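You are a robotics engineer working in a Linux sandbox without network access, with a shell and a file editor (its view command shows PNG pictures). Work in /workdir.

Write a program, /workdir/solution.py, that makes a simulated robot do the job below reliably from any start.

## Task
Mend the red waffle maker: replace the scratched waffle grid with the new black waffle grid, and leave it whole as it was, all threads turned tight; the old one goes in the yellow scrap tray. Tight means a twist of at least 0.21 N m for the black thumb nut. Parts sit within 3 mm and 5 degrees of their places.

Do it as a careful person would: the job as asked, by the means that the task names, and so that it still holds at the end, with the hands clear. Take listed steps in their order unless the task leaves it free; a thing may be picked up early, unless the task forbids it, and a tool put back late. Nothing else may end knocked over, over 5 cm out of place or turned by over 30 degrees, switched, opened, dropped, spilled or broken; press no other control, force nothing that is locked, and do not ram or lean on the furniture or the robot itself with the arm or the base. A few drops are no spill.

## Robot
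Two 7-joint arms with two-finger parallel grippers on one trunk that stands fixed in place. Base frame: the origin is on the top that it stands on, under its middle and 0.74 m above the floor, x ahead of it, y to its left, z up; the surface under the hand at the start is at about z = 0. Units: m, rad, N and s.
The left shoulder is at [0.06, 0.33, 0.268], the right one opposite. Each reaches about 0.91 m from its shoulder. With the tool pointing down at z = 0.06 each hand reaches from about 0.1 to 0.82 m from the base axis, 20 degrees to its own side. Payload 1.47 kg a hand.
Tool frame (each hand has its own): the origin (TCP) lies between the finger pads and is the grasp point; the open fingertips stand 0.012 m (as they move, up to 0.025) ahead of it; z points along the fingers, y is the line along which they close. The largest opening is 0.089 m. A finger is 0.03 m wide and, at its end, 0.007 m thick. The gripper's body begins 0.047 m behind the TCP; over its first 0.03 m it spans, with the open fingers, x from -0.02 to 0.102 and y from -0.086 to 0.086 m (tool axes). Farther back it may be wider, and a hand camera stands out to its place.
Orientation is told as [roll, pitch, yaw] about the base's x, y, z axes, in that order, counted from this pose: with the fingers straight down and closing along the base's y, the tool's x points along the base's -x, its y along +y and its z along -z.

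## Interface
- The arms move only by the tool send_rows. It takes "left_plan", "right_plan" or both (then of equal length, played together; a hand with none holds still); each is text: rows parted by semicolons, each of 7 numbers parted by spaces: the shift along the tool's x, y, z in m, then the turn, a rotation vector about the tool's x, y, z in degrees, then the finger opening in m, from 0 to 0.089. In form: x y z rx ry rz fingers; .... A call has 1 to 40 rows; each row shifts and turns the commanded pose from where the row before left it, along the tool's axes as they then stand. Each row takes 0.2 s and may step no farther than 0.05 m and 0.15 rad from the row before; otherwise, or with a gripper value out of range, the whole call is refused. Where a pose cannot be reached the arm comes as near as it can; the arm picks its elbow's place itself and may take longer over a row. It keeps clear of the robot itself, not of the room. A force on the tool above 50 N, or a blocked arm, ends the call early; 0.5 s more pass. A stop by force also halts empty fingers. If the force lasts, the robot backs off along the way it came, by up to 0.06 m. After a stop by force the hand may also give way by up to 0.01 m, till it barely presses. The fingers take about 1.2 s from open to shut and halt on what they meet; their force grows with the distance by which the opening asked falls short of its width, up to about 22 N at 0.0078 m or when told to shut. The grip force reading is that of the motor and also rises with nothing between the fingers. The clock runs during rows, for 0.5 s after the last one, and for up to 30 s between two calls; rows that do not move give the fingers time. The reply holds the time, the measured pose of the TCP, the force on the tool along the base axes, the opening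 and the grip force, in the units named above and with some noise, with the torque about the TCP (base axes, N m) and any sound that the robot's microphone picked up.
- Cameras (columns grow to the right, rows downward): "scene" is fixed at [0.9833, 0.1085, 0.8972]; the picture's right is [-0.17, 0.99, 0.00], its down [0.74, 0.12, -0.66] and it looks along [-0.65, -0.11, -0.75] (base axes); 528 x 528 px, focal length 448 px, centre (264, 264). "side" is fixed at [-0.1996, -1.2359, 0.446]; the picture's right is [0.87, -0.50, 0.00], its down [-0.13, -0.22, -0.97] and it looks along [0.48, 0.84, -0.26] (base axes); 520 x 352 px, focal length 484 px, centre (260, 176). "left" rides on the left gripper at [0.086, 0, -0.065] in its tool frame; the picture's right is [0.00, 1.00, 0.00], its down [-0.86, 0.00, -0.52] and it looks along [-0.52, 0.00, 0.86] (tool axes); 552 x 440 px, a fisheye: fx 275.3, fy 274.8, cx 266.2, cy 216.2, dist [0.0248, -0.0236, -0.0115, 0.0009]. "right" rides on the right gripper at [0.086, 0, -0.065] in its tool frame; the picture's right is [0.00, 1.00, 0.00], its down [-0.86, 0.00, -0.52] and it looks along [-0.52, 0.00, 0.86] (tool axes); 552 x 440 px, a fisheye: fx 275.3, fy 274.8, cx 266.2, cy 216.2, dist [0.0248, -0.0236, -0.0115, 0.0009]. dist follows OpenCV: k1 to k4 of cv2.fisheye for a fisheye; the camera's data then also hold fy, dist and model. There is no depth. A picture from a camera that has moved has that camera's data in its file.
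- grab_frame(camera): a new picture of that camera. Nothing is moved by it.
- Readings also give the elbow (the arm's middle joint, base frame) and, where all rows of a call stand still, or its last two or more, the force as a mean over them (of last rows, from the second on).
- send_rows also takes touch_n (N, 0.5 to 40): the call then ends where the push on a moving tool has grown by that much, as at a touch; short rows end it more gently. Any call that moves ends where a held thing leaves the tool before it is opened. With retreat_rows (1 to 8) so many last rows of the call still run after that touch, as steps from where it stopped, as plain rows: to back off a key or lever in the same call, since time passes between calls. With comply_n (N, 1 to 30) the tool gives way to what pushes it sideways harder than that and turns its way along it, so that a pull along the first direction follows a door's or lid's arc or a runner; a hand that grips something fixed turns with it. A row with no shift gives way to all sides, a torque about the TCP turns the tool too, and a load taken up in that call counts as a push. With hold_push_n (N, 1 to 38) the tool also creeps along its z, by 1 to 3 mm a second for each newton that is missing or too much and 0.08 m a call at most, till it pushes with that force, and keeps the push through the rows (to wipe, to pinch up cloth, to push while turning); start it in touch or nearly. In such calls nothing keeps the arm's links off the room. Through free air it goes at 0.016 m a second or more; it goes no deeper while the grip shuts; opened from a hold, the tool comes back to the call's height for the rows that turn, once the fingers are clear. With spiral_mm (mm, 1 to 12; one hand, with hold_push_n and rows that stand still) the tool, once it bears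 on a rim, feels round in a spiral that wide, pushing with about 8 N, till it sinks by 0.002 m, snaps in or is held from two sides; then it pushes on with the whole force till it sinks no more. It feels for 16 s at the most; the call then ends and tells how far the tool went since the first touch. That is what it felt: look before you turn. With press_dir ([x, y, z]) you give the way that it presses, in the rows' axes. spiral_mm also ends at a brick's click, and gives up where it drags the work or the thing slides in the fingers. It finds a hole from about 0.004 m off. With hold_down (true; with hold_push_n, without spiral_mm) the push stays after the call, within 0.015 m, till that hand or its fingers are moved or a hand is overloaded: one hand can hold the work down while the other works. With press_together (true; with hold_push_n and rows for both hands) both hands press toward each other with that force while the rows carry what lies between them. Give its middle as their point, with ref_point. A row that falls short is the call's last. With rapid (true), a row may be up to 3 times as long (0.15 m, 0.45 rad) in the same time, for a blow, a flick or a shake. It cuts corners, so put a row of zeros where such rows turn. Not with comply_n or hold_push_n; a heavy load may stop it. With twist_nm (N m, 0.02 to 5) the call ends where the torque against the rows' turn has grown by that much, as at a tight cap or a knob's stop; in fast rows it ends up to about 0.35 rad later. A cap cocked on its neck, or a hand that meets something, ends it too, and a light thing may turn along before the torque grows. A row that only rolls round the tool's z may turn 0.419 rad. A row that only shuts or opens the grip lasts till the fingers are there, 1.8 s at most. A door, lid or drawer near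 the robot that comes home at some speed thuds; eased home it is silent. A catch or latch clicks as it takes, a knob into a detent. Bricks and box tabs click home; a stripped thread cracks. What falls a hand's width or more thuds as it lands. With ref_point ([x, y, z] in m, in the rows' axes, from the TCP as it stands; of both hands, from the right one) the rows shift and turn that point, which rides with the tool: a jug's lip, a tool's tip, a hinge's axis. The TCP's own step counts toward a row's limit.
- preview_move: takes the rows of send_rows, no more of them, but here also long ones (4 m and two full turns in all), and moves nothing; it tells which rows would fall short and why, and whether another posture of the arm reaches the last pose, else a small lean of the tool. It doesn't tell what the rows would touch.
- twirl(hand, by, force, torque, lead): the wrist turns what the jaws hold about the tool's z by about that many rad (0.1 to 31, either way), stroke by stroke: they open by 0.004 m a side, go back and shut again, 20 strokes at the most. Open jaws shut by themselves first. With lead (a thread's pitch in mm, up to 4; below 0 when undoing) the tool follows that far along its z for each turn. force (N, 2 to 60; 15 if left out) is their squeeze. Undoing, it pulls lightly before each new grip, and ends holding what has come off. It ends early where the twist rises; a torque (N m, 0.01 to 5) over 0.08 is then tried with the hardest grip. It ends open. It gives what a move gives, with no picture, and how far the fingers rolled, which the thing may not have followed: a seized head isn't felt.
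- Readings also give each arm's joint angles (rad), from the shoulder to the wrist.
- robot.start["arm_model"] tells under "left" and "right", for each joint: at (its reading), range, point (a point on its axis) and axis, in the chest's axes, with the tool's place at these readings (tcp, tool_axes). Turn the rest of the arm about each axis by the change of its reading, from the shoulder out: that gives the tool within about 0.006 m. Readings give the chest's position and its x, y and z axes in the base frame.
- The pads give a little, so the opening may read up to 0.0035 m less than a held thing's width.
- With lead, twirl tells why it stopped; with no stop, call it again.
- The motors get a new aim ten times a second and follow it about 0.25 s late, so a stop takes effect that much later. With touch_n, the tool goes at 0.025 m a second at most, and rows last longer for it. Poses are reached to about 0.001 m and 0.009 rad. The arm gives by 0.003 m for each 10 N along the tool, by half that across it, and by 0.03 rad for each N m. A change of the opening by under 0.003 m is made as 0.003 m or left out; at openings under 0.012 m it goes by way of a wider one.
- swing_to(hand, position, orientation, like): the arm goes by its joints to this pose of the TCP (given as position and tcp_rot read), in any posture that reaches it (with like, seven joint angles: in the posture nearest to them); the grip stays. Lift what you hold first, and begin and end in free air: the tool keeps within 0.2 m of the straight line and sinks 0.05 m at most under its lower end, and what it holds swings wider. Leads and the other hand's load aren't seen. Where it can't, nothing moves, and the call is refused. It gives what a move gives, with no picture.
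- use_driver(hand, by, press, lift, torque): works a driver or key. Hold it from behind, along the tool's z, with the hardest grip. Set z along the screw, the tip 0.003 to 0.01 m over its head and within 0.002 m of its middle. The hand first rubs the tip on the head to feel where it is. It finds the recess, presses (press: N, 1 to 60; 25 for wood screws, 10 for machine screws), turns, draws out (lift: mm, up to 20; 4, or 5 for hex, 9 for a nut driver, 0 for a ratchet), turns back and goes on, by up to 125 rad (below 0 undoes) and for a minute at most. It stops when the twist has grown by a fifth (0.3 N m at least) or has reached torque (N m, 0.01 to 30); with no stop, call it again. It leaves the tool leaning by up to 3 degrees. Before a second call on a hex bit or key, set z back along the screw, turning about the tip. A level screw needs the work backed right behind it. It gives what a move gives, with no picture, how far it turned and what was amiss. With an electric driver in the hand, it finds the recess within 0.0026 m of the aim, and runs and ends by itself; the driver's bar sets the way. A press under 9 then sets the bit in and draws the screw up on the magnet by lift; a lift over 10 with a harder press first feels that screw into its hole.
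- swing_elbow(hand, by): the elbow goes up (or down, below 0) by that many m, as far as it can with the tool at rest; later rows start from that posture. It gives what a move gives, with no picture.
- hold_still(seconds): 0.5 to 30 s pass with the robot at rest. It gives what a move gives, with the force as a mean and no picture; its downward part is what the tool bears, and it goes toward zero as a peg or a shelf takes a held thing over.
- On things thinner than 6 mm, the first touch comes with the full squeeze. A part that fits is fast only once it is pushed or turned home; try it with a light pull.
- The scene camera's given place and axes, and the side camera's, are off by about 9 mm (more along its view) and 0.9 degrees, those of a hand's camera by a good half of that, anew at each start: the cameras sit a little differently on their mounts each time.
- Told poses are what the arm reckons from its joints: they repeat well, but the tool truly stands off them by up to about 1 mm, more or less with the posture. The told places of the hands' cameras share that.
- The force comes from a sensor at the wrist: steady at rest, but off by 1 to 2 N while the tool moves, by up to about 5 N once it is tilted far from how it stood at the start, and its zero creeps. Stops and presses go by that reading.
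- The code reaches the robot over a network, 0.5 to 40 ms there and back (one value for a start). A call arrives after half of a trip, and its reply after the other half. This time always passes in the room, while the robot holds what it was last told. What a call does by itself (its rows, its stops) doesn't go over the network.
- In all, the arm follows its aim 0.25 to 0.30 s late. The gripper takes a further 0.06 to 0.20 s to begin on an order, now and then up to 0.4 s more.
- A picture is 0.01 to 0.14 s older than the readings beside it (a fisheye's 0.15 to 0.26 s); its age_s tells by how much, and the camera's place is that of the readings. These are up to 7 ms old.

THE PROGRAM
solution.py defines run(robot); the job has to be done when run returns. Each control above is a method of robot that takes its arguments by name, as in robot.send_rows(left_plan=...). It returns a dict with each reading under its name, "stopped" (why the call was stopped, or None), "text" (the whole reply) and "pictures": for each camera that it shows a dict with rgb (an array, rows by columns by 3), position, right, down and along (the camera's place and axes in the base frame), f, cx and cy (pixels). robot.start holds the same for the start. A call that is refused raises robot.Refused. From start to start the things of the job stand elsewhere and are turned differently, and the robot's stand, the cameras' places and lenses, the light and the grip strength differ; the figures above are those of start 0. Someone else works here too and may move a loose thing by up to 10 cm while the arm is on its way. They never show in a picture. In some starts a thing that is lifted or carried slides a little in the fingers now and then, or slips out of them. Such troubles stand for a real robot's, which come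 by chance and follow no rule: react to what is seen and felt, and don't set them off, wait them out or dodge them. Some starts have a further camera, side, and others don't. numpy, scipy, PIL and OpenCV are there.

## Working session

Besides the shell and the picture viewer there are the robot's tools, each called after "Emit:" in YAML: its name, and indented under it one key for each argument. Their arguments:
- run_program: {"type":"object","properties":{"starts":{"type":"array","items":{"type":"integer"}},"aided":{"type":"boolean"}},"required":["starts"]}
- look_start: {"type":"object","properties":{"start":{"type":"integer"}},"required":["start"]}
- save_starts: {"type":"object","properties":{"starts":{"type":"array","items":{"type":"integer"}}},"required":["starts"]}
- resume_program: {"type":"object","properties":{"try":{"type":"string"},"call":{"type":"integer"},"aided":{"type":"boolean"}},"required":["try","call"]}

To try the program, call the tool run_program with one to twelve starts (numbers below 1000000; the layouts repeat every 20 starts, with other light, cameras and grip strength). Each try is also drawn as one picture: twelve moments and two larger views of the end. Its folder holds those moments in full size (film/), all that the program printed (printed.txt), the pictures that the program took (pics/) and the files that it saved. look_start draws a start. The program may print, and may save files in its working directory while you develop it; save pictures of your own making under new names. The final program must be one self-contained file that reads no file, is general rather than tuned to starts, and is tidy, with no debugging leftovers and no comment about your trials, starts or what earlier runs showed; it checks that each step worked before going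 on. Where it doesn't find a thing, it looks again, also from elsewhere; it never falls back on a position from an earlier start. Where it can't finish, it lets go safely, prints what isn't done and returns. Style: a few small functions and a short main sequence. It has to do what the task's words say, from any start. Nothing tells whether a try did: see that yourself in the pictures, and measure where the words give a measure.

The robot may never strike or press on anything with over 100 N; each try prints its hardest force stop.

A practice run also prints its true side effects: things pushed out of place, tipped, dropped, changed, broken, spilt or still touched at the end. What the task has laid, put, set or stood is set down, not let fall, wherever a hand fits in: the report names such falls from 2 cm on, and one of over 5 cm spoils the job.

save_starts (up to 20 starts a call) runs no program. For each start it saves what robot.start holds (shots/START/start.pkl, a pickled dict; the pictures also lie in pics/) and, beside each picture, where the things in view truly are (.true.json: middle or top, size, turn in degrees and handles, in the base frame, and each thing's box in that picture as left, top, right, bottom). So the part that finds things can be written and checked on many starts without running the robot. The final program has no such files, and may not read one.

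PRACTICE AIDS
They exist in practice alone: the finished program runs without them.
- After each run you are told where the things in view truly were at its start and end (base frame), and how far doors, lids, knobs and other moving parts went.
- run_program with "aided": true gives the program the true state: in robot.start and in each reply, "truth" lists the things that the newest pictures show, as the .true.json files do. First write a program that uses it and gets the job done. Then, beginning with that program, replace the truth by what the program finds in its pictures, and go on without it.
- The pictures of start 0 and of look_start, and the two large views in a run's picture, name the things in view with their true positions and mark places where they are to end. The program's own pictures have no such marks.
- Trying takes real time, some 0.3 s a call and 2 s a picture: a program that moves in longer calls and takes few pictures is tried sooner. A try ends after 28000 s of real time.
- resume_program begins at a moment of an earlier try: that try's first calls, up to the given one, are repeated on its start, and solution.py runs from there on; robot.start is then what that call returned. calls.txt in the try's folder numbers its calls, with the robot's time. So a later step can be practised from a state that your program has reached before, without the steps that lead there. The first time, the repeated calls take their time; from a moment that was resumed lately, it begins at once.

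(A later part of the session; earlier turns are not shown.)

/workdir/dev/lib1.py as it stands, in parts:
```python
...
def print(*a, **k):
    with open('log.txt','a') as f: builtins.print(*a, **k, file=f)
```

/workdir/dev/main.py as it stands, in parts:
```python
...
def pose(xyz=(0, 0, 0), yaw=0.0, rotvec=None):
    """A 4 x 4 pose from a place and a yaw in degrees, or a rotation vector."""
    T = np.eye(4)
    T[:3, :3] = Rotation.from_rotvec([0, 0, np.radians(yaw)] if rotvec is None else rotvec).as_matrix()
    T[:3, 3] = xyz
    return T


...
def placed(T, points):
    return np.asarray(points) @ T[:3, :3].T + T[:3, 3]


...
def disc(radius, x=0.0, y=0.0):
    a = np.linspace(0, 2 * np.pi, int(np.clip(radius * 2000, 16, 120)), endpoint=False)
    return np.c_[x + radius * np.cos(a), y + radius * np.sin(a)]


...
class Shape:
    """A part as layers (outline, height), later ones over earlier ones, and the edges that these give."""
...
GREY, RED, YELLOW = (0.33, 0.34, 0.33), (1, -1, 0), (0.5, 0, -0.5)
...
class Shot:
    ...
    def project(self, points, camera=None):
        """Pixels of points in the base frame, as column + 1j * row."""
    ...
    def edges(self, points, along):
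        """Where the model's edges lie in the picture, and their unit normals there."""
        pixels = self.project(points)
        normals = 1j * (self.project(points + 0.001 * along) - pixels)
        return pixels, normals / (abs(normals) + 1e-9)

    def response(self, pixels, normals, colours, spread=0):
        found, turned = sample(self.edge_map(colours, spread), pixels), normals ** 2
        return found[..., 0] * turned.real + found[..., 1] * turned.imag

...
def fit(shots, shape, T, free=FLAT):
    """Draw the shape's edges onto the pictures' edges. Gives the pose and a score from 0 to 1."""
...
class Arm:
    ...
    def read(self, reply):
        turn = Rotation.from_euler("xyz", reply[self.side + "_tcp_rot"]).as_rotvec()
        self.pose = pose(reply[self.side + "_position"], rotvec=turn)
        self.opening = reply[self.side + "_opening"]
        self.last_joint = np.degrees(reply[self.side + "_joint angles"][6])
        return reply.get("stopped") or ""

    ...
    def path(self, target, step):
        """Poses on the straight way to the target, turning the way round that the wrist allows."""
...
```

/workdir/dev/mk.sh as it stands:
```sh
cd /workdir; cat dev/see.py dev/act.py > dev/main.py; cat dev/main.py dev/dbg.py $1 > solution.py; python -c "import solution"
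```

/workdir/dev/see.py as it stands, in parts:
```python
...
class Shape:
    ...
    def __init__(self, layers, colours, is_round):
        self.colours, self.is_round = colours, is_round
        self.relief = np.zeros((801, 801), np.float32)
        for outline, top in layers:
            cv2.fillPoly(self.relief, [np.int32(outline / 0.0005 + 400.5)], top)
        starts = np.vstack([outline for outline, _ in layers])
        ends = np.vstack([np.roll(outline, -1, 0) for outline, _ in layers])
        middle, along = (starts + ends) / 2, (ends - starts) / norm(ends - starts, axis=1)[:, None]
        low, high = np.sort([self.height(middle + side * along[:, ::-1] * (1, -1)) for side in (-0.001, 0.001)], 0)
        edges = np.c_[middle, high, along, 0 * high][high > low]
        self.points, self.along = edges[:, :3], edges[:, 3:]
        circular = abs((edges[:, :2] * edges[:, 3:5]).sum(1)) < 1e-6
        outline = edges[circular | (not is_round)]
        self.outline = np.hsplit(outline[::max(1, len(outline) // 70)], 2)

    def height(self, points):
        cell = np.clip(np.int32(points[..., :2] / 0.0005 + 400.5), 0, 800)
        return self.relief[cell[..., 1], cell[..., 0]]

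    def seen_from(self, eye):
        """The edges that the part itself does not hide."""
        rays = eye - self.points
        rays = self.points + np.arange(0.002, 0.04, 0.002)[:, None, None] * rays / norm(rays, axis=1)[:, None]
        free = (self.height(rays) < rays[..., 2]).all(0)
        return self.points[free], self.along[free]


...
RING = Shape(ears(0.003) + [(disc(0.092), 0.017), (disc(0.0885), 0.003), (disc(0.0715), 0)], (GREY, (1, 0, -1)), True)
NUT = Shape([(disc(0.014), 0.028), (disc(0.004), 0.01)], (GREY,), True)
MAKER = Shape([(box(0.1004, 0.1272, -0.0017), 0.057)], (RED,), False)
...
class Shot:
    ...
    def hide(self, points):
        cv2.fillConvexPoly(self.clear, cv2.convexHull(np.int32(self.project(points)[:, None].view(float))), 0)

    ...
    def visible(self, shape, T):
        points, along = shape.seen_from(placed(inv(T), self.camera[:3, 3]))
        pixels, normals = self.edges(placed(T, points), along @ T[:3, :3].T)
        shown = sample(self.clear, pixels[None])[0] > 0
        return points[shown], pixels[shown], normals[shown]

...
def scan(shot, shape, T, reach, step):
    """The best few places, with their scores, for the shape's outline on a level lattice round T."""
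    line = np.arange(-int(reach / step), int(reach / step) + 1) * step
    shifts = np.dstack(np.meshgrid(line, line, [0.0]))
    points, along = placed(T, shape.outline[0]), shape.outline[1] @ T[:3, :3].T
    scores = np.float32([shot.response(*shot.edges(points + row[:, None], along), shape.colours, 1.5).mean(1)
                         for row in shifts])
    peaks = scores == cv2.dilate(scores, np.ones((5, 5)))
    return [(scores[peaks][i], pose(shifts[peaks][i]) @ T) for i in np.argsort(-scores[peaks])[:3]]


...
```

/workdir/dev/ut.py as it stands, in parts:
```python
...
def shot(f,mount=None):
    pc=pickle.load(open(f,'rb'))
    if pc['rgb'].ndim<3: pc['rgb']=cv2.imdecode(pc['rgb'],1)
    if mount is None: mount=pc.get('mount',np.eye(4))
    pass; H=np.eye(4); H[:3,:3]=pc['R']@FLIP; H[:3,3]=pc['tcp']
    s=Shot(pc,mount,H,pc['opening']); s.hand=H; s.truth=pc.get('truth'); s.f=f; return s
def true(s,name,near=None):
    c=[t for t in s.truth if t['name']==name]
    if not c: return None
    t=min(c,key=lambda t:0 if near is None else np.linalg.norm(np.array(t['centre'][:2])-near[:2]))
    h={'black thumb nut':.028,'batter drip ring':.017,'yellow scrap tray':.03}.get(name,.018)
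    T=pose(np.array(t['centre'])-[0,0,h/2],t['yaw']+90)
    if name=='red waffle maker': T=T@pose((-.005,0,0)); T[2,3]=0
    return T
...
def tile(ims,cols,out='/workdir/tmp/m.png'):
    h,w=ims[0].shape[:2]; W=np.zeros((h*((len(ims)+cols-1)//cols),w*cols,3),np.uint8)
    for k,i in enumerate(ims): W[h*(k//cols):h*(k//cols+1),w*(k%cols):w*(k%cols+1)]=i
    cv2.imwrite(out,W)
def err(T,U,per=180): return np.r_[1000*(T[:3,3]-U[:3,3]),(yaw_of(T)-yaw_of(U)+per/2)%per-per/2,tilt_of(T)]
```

Emit:
resume_program:
  try: "014_start0"
  call: 290
  aided: true

```text
start 0: the program ran to its end; ended at 866 s after 43 calls; force stops 0; side effects: wm ring is still touched; picture: runs/016_start0/film.png
truly, at the start (base frame, m): black waffle grid middle [0.381, 0.38, 0.009], turned -170.0 degrees; batter drip ring middle [0.365, 0.0, 0.077], turned -90.0 degrees; black thumb nut middle [0.365, 0.11, 0.085], turned -90.0 degrees; black thumb nut middle [0.365, -0.11, 0.085], turned -90.0 degrees; scratched waffle grid middle [0.365, 0.0, 0.071], turned -90.0 degrees; scrap top [0.282, -0.316, 0.004], turned -105.0 degrees; red waffle maker lid middle [0.52, 0.0, 0.206], turned to 112.0 degrees (shut 0.0, open 112.0); waffle maker leaflet middle [0.617, -0.237, 0.133], turned -88.0 degrees; red waffle maker middle [0.37, 0.0, 0.055], turned -90.0 degrees; yellow scrap tray middle [0.282, -0.316, 0.015], turned -105.0 degrees
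truly, at the end (base frame, m): black waffle grid middle [0.364, 0.0, 0.071], turned 90.0 degrees; batter drip ring middle [0.366, -0.001, 0.101], turned -90.0 degrees; black thumb nut middle [0.28, 0.11, 0.071], turned -128.0 degrees; black thumb nut middle [0.281, -0.11, 0.071], turned -164.0 degrees; scratched waffle grid middle [0.283, -0.316, 0.013], turned -104.0 degrees; scrap top [0.282, -0.316, 0.004], turned -105.0 degrees; red waffle maker middle [0.37, 0.0, 0.055], turned -90.0 degrees; red waffle maker lid middle [0.52, 0.0, 0.206], turned to 112.0 degrees (shut 0.0, open 112.0); yellow scrap tray middle [0.282, -0.316, 0.015], turned -105.0 degrees; waffle maker leaflet middle [0.617, -0.237, 0.133], turned -88.0 degrees
truly, parts that move: red waffle maker lid turns from 0 (shut) to 112 (open) degrees: 112 at the start, 112 to 112 on the way, 112 at the end
(0, 0, 0) got [ 0.5 -0.1  4.3] [ 0.1 -0.   0.3] F [-0.1 -0.1  0. ] T [ 0.02  0.   -0.01] False
(0, 1, 0) got [0.1 0.7 4.1] [ 0.1  0.3 -0.2] F [-0.2  0.1  0.4] T [-0.03 -0.02  0.01] False
(0, -1, 0) got [ 0.6 -0.6 15.2] [0.1 0.1 0.3] F [-0.1 -0.2  0.2] T [ 0.03 -0.01  0.01] True
(0, 2, 0) got [ 0.5  1.8 12.8] [-0.3 -0.  -0.3] F [ 0.  -0.6  0. ] T [ 0.   -0.01 -0.05] True
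(0, -2, 0) got [ 0.2 -2.5 15.5] [ 0.3 -0.1 -0.2] F [ 0.1 -0.2  0.3] T [ 0.01  0.01 -0.01] True
(1, 0, 0) got [ 1.2  0.  14.1] [-0.2  0.1  0.3] F [0.  0.5 0.1] T [-0.09 -0.02  0.  ] True
(-1, 0, 0) got [-0.6  0.   4.8] [-0.  -0.1 -0.1] F [-0.4  0.3  0.6] T [-0.05 -0.07  0.  ] False
(2, 0, 0) got [ 2.3  0.8 14.3] [ 0.1 -0.1 -0.1] F [0.4 0.  0.7] T [0.05 0.03 0.01] True
(-2, 0, 0) got [-1.7 -0.6 14.6] [-0.  -0.1 -0.1] F [0.1 0.1 0.6] T [ 0.02 -0.02 -0.01] True
(0, 0, 0.5) got [ 0.5  0.2 12.4] [-0.1  0.1  0.7] F [-0.1  0.1  0.5] T [-0.06 -0.06  0.01] True
(0, 0, -0.5) got [0.7 1.1 4.7] [ 0.1 -0.1 -0.3] F [ 0.  -0.5  0.3] T [ 0.08 -0.01  0.  ] False
(0, 0, 1) got [ 0.4  0.6 16.1] [-0.3 -0.1  0.8] F [0.7 0.  0.1] T [-0.02 -0.01 -0.08] True
(0, 0, -1) got [ 0.  -0.1 13.3] [ 0.3 -0.  -0.8] F [ 0.1 -0.1  0.6] T [0.05 0.03 0.03] True
(0, 0, 0) got [ 0.8 -0.5 11.1] [-0.2  0.2 -0.3] F [-0.6 -0.2  0.1] T [ 0.01 -0.03  0.04] True
[([0.366, -0.001, 0.101], -90.0, 0)] [ 0.2759 -0.0003  0.1227]
```

```bash
cd /workdir && cat > tmp/a.py <<'E'
import sys; sys.path.insert(0,'dev')
from ut import *
S=[shot(glob.glob('runs/014_start5/p%03d*.pkl'%n)[0]) for n in (76,77,80,81)]
def circ(r,z):
    a=np.linspace(0,2*np.pi,60,endpoint=False); return np.c_[r*np.cos(a),r*np.sin(a),0*a+z],np.c_[-np.sin(a),np.cos(a),0*a]
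T,sc=fit(S,Shape([(disc(.007),.028),(disc(.004),.01)],(GREY,),True),pose((.273,.126,0)),[0,1,2]); print(T[:3,3]*1000,sc)
rs=np.arange(.003,.017,.00025); zs=np.arange(-.003,.032,.0005)
M=np.zeros((len(zs),len(rs)))
for i,z in enumerate(zs):
  for j,r in enumerate(rs):
    p,al=circ(r,z)
    M[i,j]=np.mean([np.sqrt(np.maximum(s.response(*[v[None] for v in s.edges(placed(T,p),al)],(GREY,),0),0)).mean() for s in S])
pk=(M==cv2.dilate(M,np.ones((5,5))))
for i,j in sorted(zip(*np.nonzero(pk)),key=lambda k:-M[k])[:8]: print(round(rs[j]*1000,2),round(zs[i]*1000,2),M[i,j].round(3))
ims=[]
for s in S:
    p=s.project(placed(T,(0,0,.014))); im=cv2.getRectSubPix(s.picture['rgb'][...,::-1].copy(),(70,70),(p.real,p.imag)); im=(255*(im/255.)**.6).astype(np.uint8)
    im=cv2.resize(im,None,fx=7,fy=7,interpolation=cv2.INTER_CUBIC)
    for r,z in ((.007,.028),(.004,.028),(.014,0),(.014,.010),(.007,.014)):
        for q in s.project(placed(T,circ(r,z)[0][::2])): q=(q-p+35+35j)*7; cv2.circle(im,(int(q.real),int(q.imag)),1,(0,255,0),-1)
    ims.append(im[::-1,::-1])
tile(ims,2)
E
python tmp/a.py
```

```text
[271.8  126.28   0.96] 0.781242276795354
4.75 28.0 0.21
7.25 27.0 0.163
14.0 0.0 0.124
7.0 10.0 0.115
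5.75 7.0 0.095
3.0 19.5 0.093
14.0 11.5 0.089
11.0 19.0 0.083
```

View /workdir/tmp/m.png

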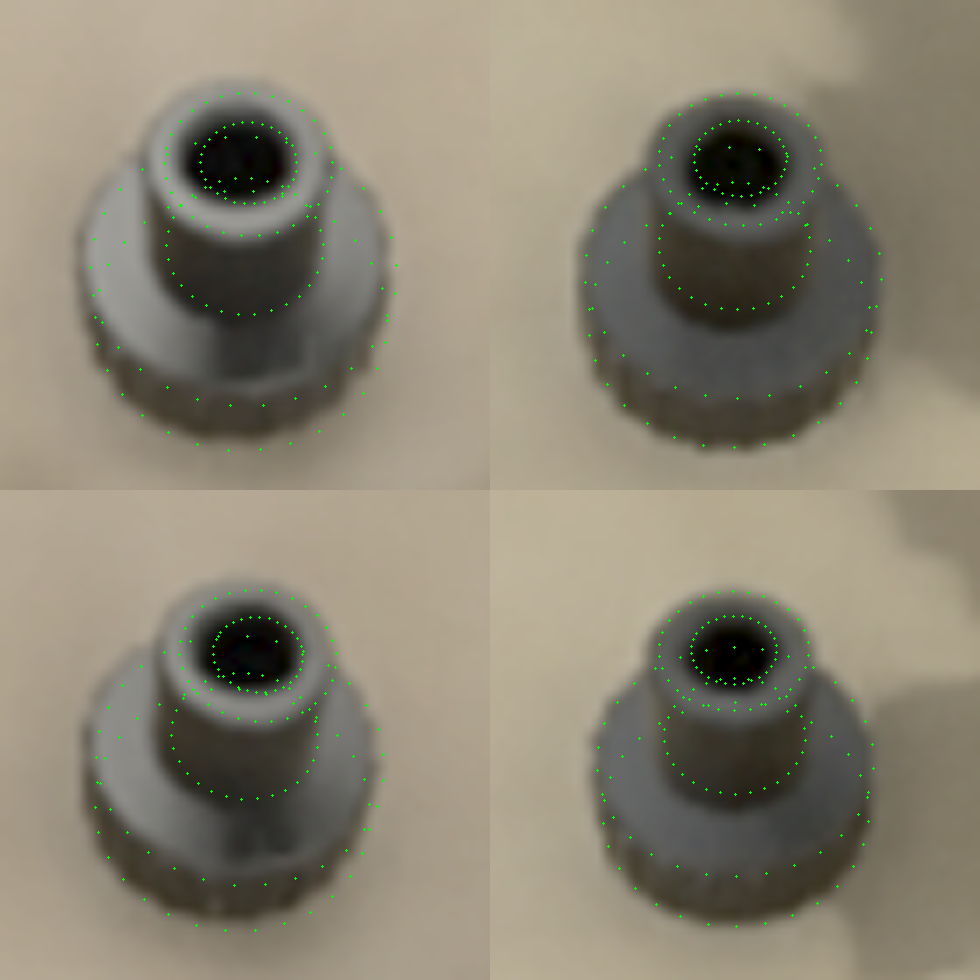

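```bash
cd /workdir && python - <<'E'
s=open('dev/see.py').read()
s=s.replace('''        free = (self.height(rays) < rays[..., 2]).all(0)
        return self.points[free], self.along[free]
''','''        free = ~self.solid(rays).any(0)
        return self.points[free], self.along[free]


class Knob(Shape):
    """A wide head on a thin shank, both bored through, as it looks from any side."""

    def __init__(self, head, shank, bore, shoulder, top):
        self.colours, self.is_round, self.top = (GREY,), True, top
        self.radius = lambda z: np.where(z > shoulder, head, shank)
        rims = (head, top), (bore, top), (head, shoulder), (shank, 0), (bore, 0)
        self.points = np.array([(x, y, z) for radius, z in rims for x, y in disc(radius)])
        self.along = np.cross((0, 0, 1), self.points) / norm(self.points[:, :2], axis=1)[:, None]

    def solid(self, points):
        z = points[..., 2]
        return (z > 0) & (z < self.top) & (norm(points[..., :2], axis=-1) < self.radius(z))

    def seen_from(self, eye):
        points, along = super().seen_from(eye)
        aside = np.cross((0, 0, 1), eye) / (norm(eye[:2]) + 1e-9)
        flanks = np.array([side * aside * self.radius(z) + (0, 0, z) for side in (-1, 1) for z in np.arange(0.001, self.top, 0.003)])
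        flanks = flanks[self.in_sight(flanks, eye)]
        return np.vstack([points, flanks]), np.vstack([along, 0 * flanks + (0, 0, 1)])

    outline = seen_from
''')
s=s.replace('''    def seen_from(self, eye):
        """The edges that the part itself does not hide."""
        rays = eye - self.points
        rays = self.points + np.arange(0.002, 0.04, 0.002)[:, None, None] * rays / norm(rays, axis=1)[:, None]
        free = ~self.solid(rays).any(0)
        return self.points[free], self.along[free]
''','''    def solid(self, points):
        return points[..., 2] <= self.height(points)

    def in_sight(self, points, eye):
        rays = (eye - points) / norm(eye - points, axis=1)[:, None]
        return ~self.solid(points + np.arange(0.002, 0.04, 0.002)[:, None, None] * rays).any(0)

    def seen_from(self, eye):
        """The edges that the part itself does not hide."""
        free = self.in_sight(self.points, eye)
        return self.points[free], self.along[free]

    def outline(self, eye):
        """A few edges to search by; of a round part, those that do not depend on its turn."""
        points, along = self.seen_from(eye)
        few = np.flatnonzero((abs((points * along).sum(1)) < 1e-6) | (not self.is_round))
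        few = few[::max(1, len(few) // 70)]
        return points[few], along[few]
''')
s=s.replace('''        circular = abs((edges[:, :2] * edges[:, 3:5]).sum(1)) < 1e-6
        outline = edges[circular | (not is_round)]
        self.outline = np.hsplit(outline[::max(1, len(outline) // 70)], 2)
''','')
s=s.replace('''NUT = Shape([(disc(0.014), 0.028), (disc(0.004), 0.01)], (GREY,), True)''','''NUT = Knob(head=0.014, shank=0.008, bore=0.0045, shoulder=0.017, top=0.028)''')
s=s.replace('''    points, along = placed(T, shape.outline[0]), shape.outline[1] @ T[:3, :3].T
''','''    points, along = shape.outline(placed(inv(T), shot.camera[:3, 3]))
    points, along = placed(T, points), along @ T[:3, :3].T
''')
open('dev/see.py','w').write(s)
E
cat > tmp/a.py <<'E'
import sys; sys.path.insert(0,'dev')
from ut import *
S=[shot(glob.glob('runs/014_start5/p%03d*.pkl'%n)[0]) for n in (76,77,80,81)]
for sh in (.0075,.008,.0085):
  for so in (.015,.016,.017,.018):
    print(sh,so,[fit(S,Knob(.014,sh,b,so,.028),pose((.272,.126,.029),rotvec=[np.pi,0,0]),[0,1,2])[1].round(3) for b in (.004,.0045,.005)])
OLD=Shape([(disc(0.014), 0.028), (disc(0.004), 0.01)], (GREY,), True)
ims=[]
for f in sorted(glob.glob('runs/014_start[02]/p*closelook.pkl')+glob.glob('runs/014_start[02]/p*checkload.pkl')):
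    s=shot(f); T=true(s,'black thumb nut',s.hand[:3,3])
    if T is None or norm((T-s.hand)[:2,3])>.01: continue
    U,sc=fit([s],NUT,T,[0,1,2]); V,s0=fit([s],OLD,T,[0,1,2])
    p=s.project(placed(T,(0,0,.014))); im=cv2.getRectSubPix(s.picture['rgb'][...,::-1].copy(),(84,84),(p.real,p.imag)); im=(255*(im/255.)**.6).astype(np.uint8)
    im=cv2.resize(im,None,fx=3,fy=3,interpolation=cv2.INTER_CUBIC)
    for q in s.visible(NUT,U)[1]: q=(q-p+42+42j)*3; cv2.circle(im,(int(q.real),int(q.imag)),1,(0,255,0),-1)
    im=im[::-1,::-1].copy(); cv2.putText(im,'%.2f %.2f %s'%(sc,s0,err(U,T)[:3].round(1)),(2,12),0,.45,(0,255,255)); ims.append(im)
print(len(ims)); tile(ims[::4][:25],5)
E
python tmp/a.py
```

```text
0.0075 0.015 [np.float64(0.758), np.float64(0.761), np.float64(0.76)]
0.0075 0.016 [np.float64(0.772), np.float64(0.775), np.float64(0.775)]
0.0075 0.017 [np.float64(0.776), np.float64(0.779), np.float64(0.78)]
0.0075 0.018 [np.float64(0.769), np.float64(0.774), np.float64(0.774)]
0.008 0.015 [np.float64(0.75), np.float64(0.753), np.float64(0.751)]
0.008 0.016 [np.float64(0.76), np.float64(0.766), np.float64(0.766)]
0.008 0.017 [np.float64(0.762), np.float64(0.766), np.float64(0.767)]
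0.008 0.018 [np.float64(0.753), np.float64(0.763), np.float64(0.764)]
0.0085 0.015 [np.float64(0.736), np.float64(0.739), np.float64(0.735)]
0.0085 0.016 [np.float64(0.739), np.float64(0.745), np.float64(0.745)]
0.0085 0.017 [np.float64(0.734), np.float64(0.743), np.float64(0.742)]
0.0085 0.018 [np.float64(0.719), np.float64(0.735), np.float64(0.735)]
100
```

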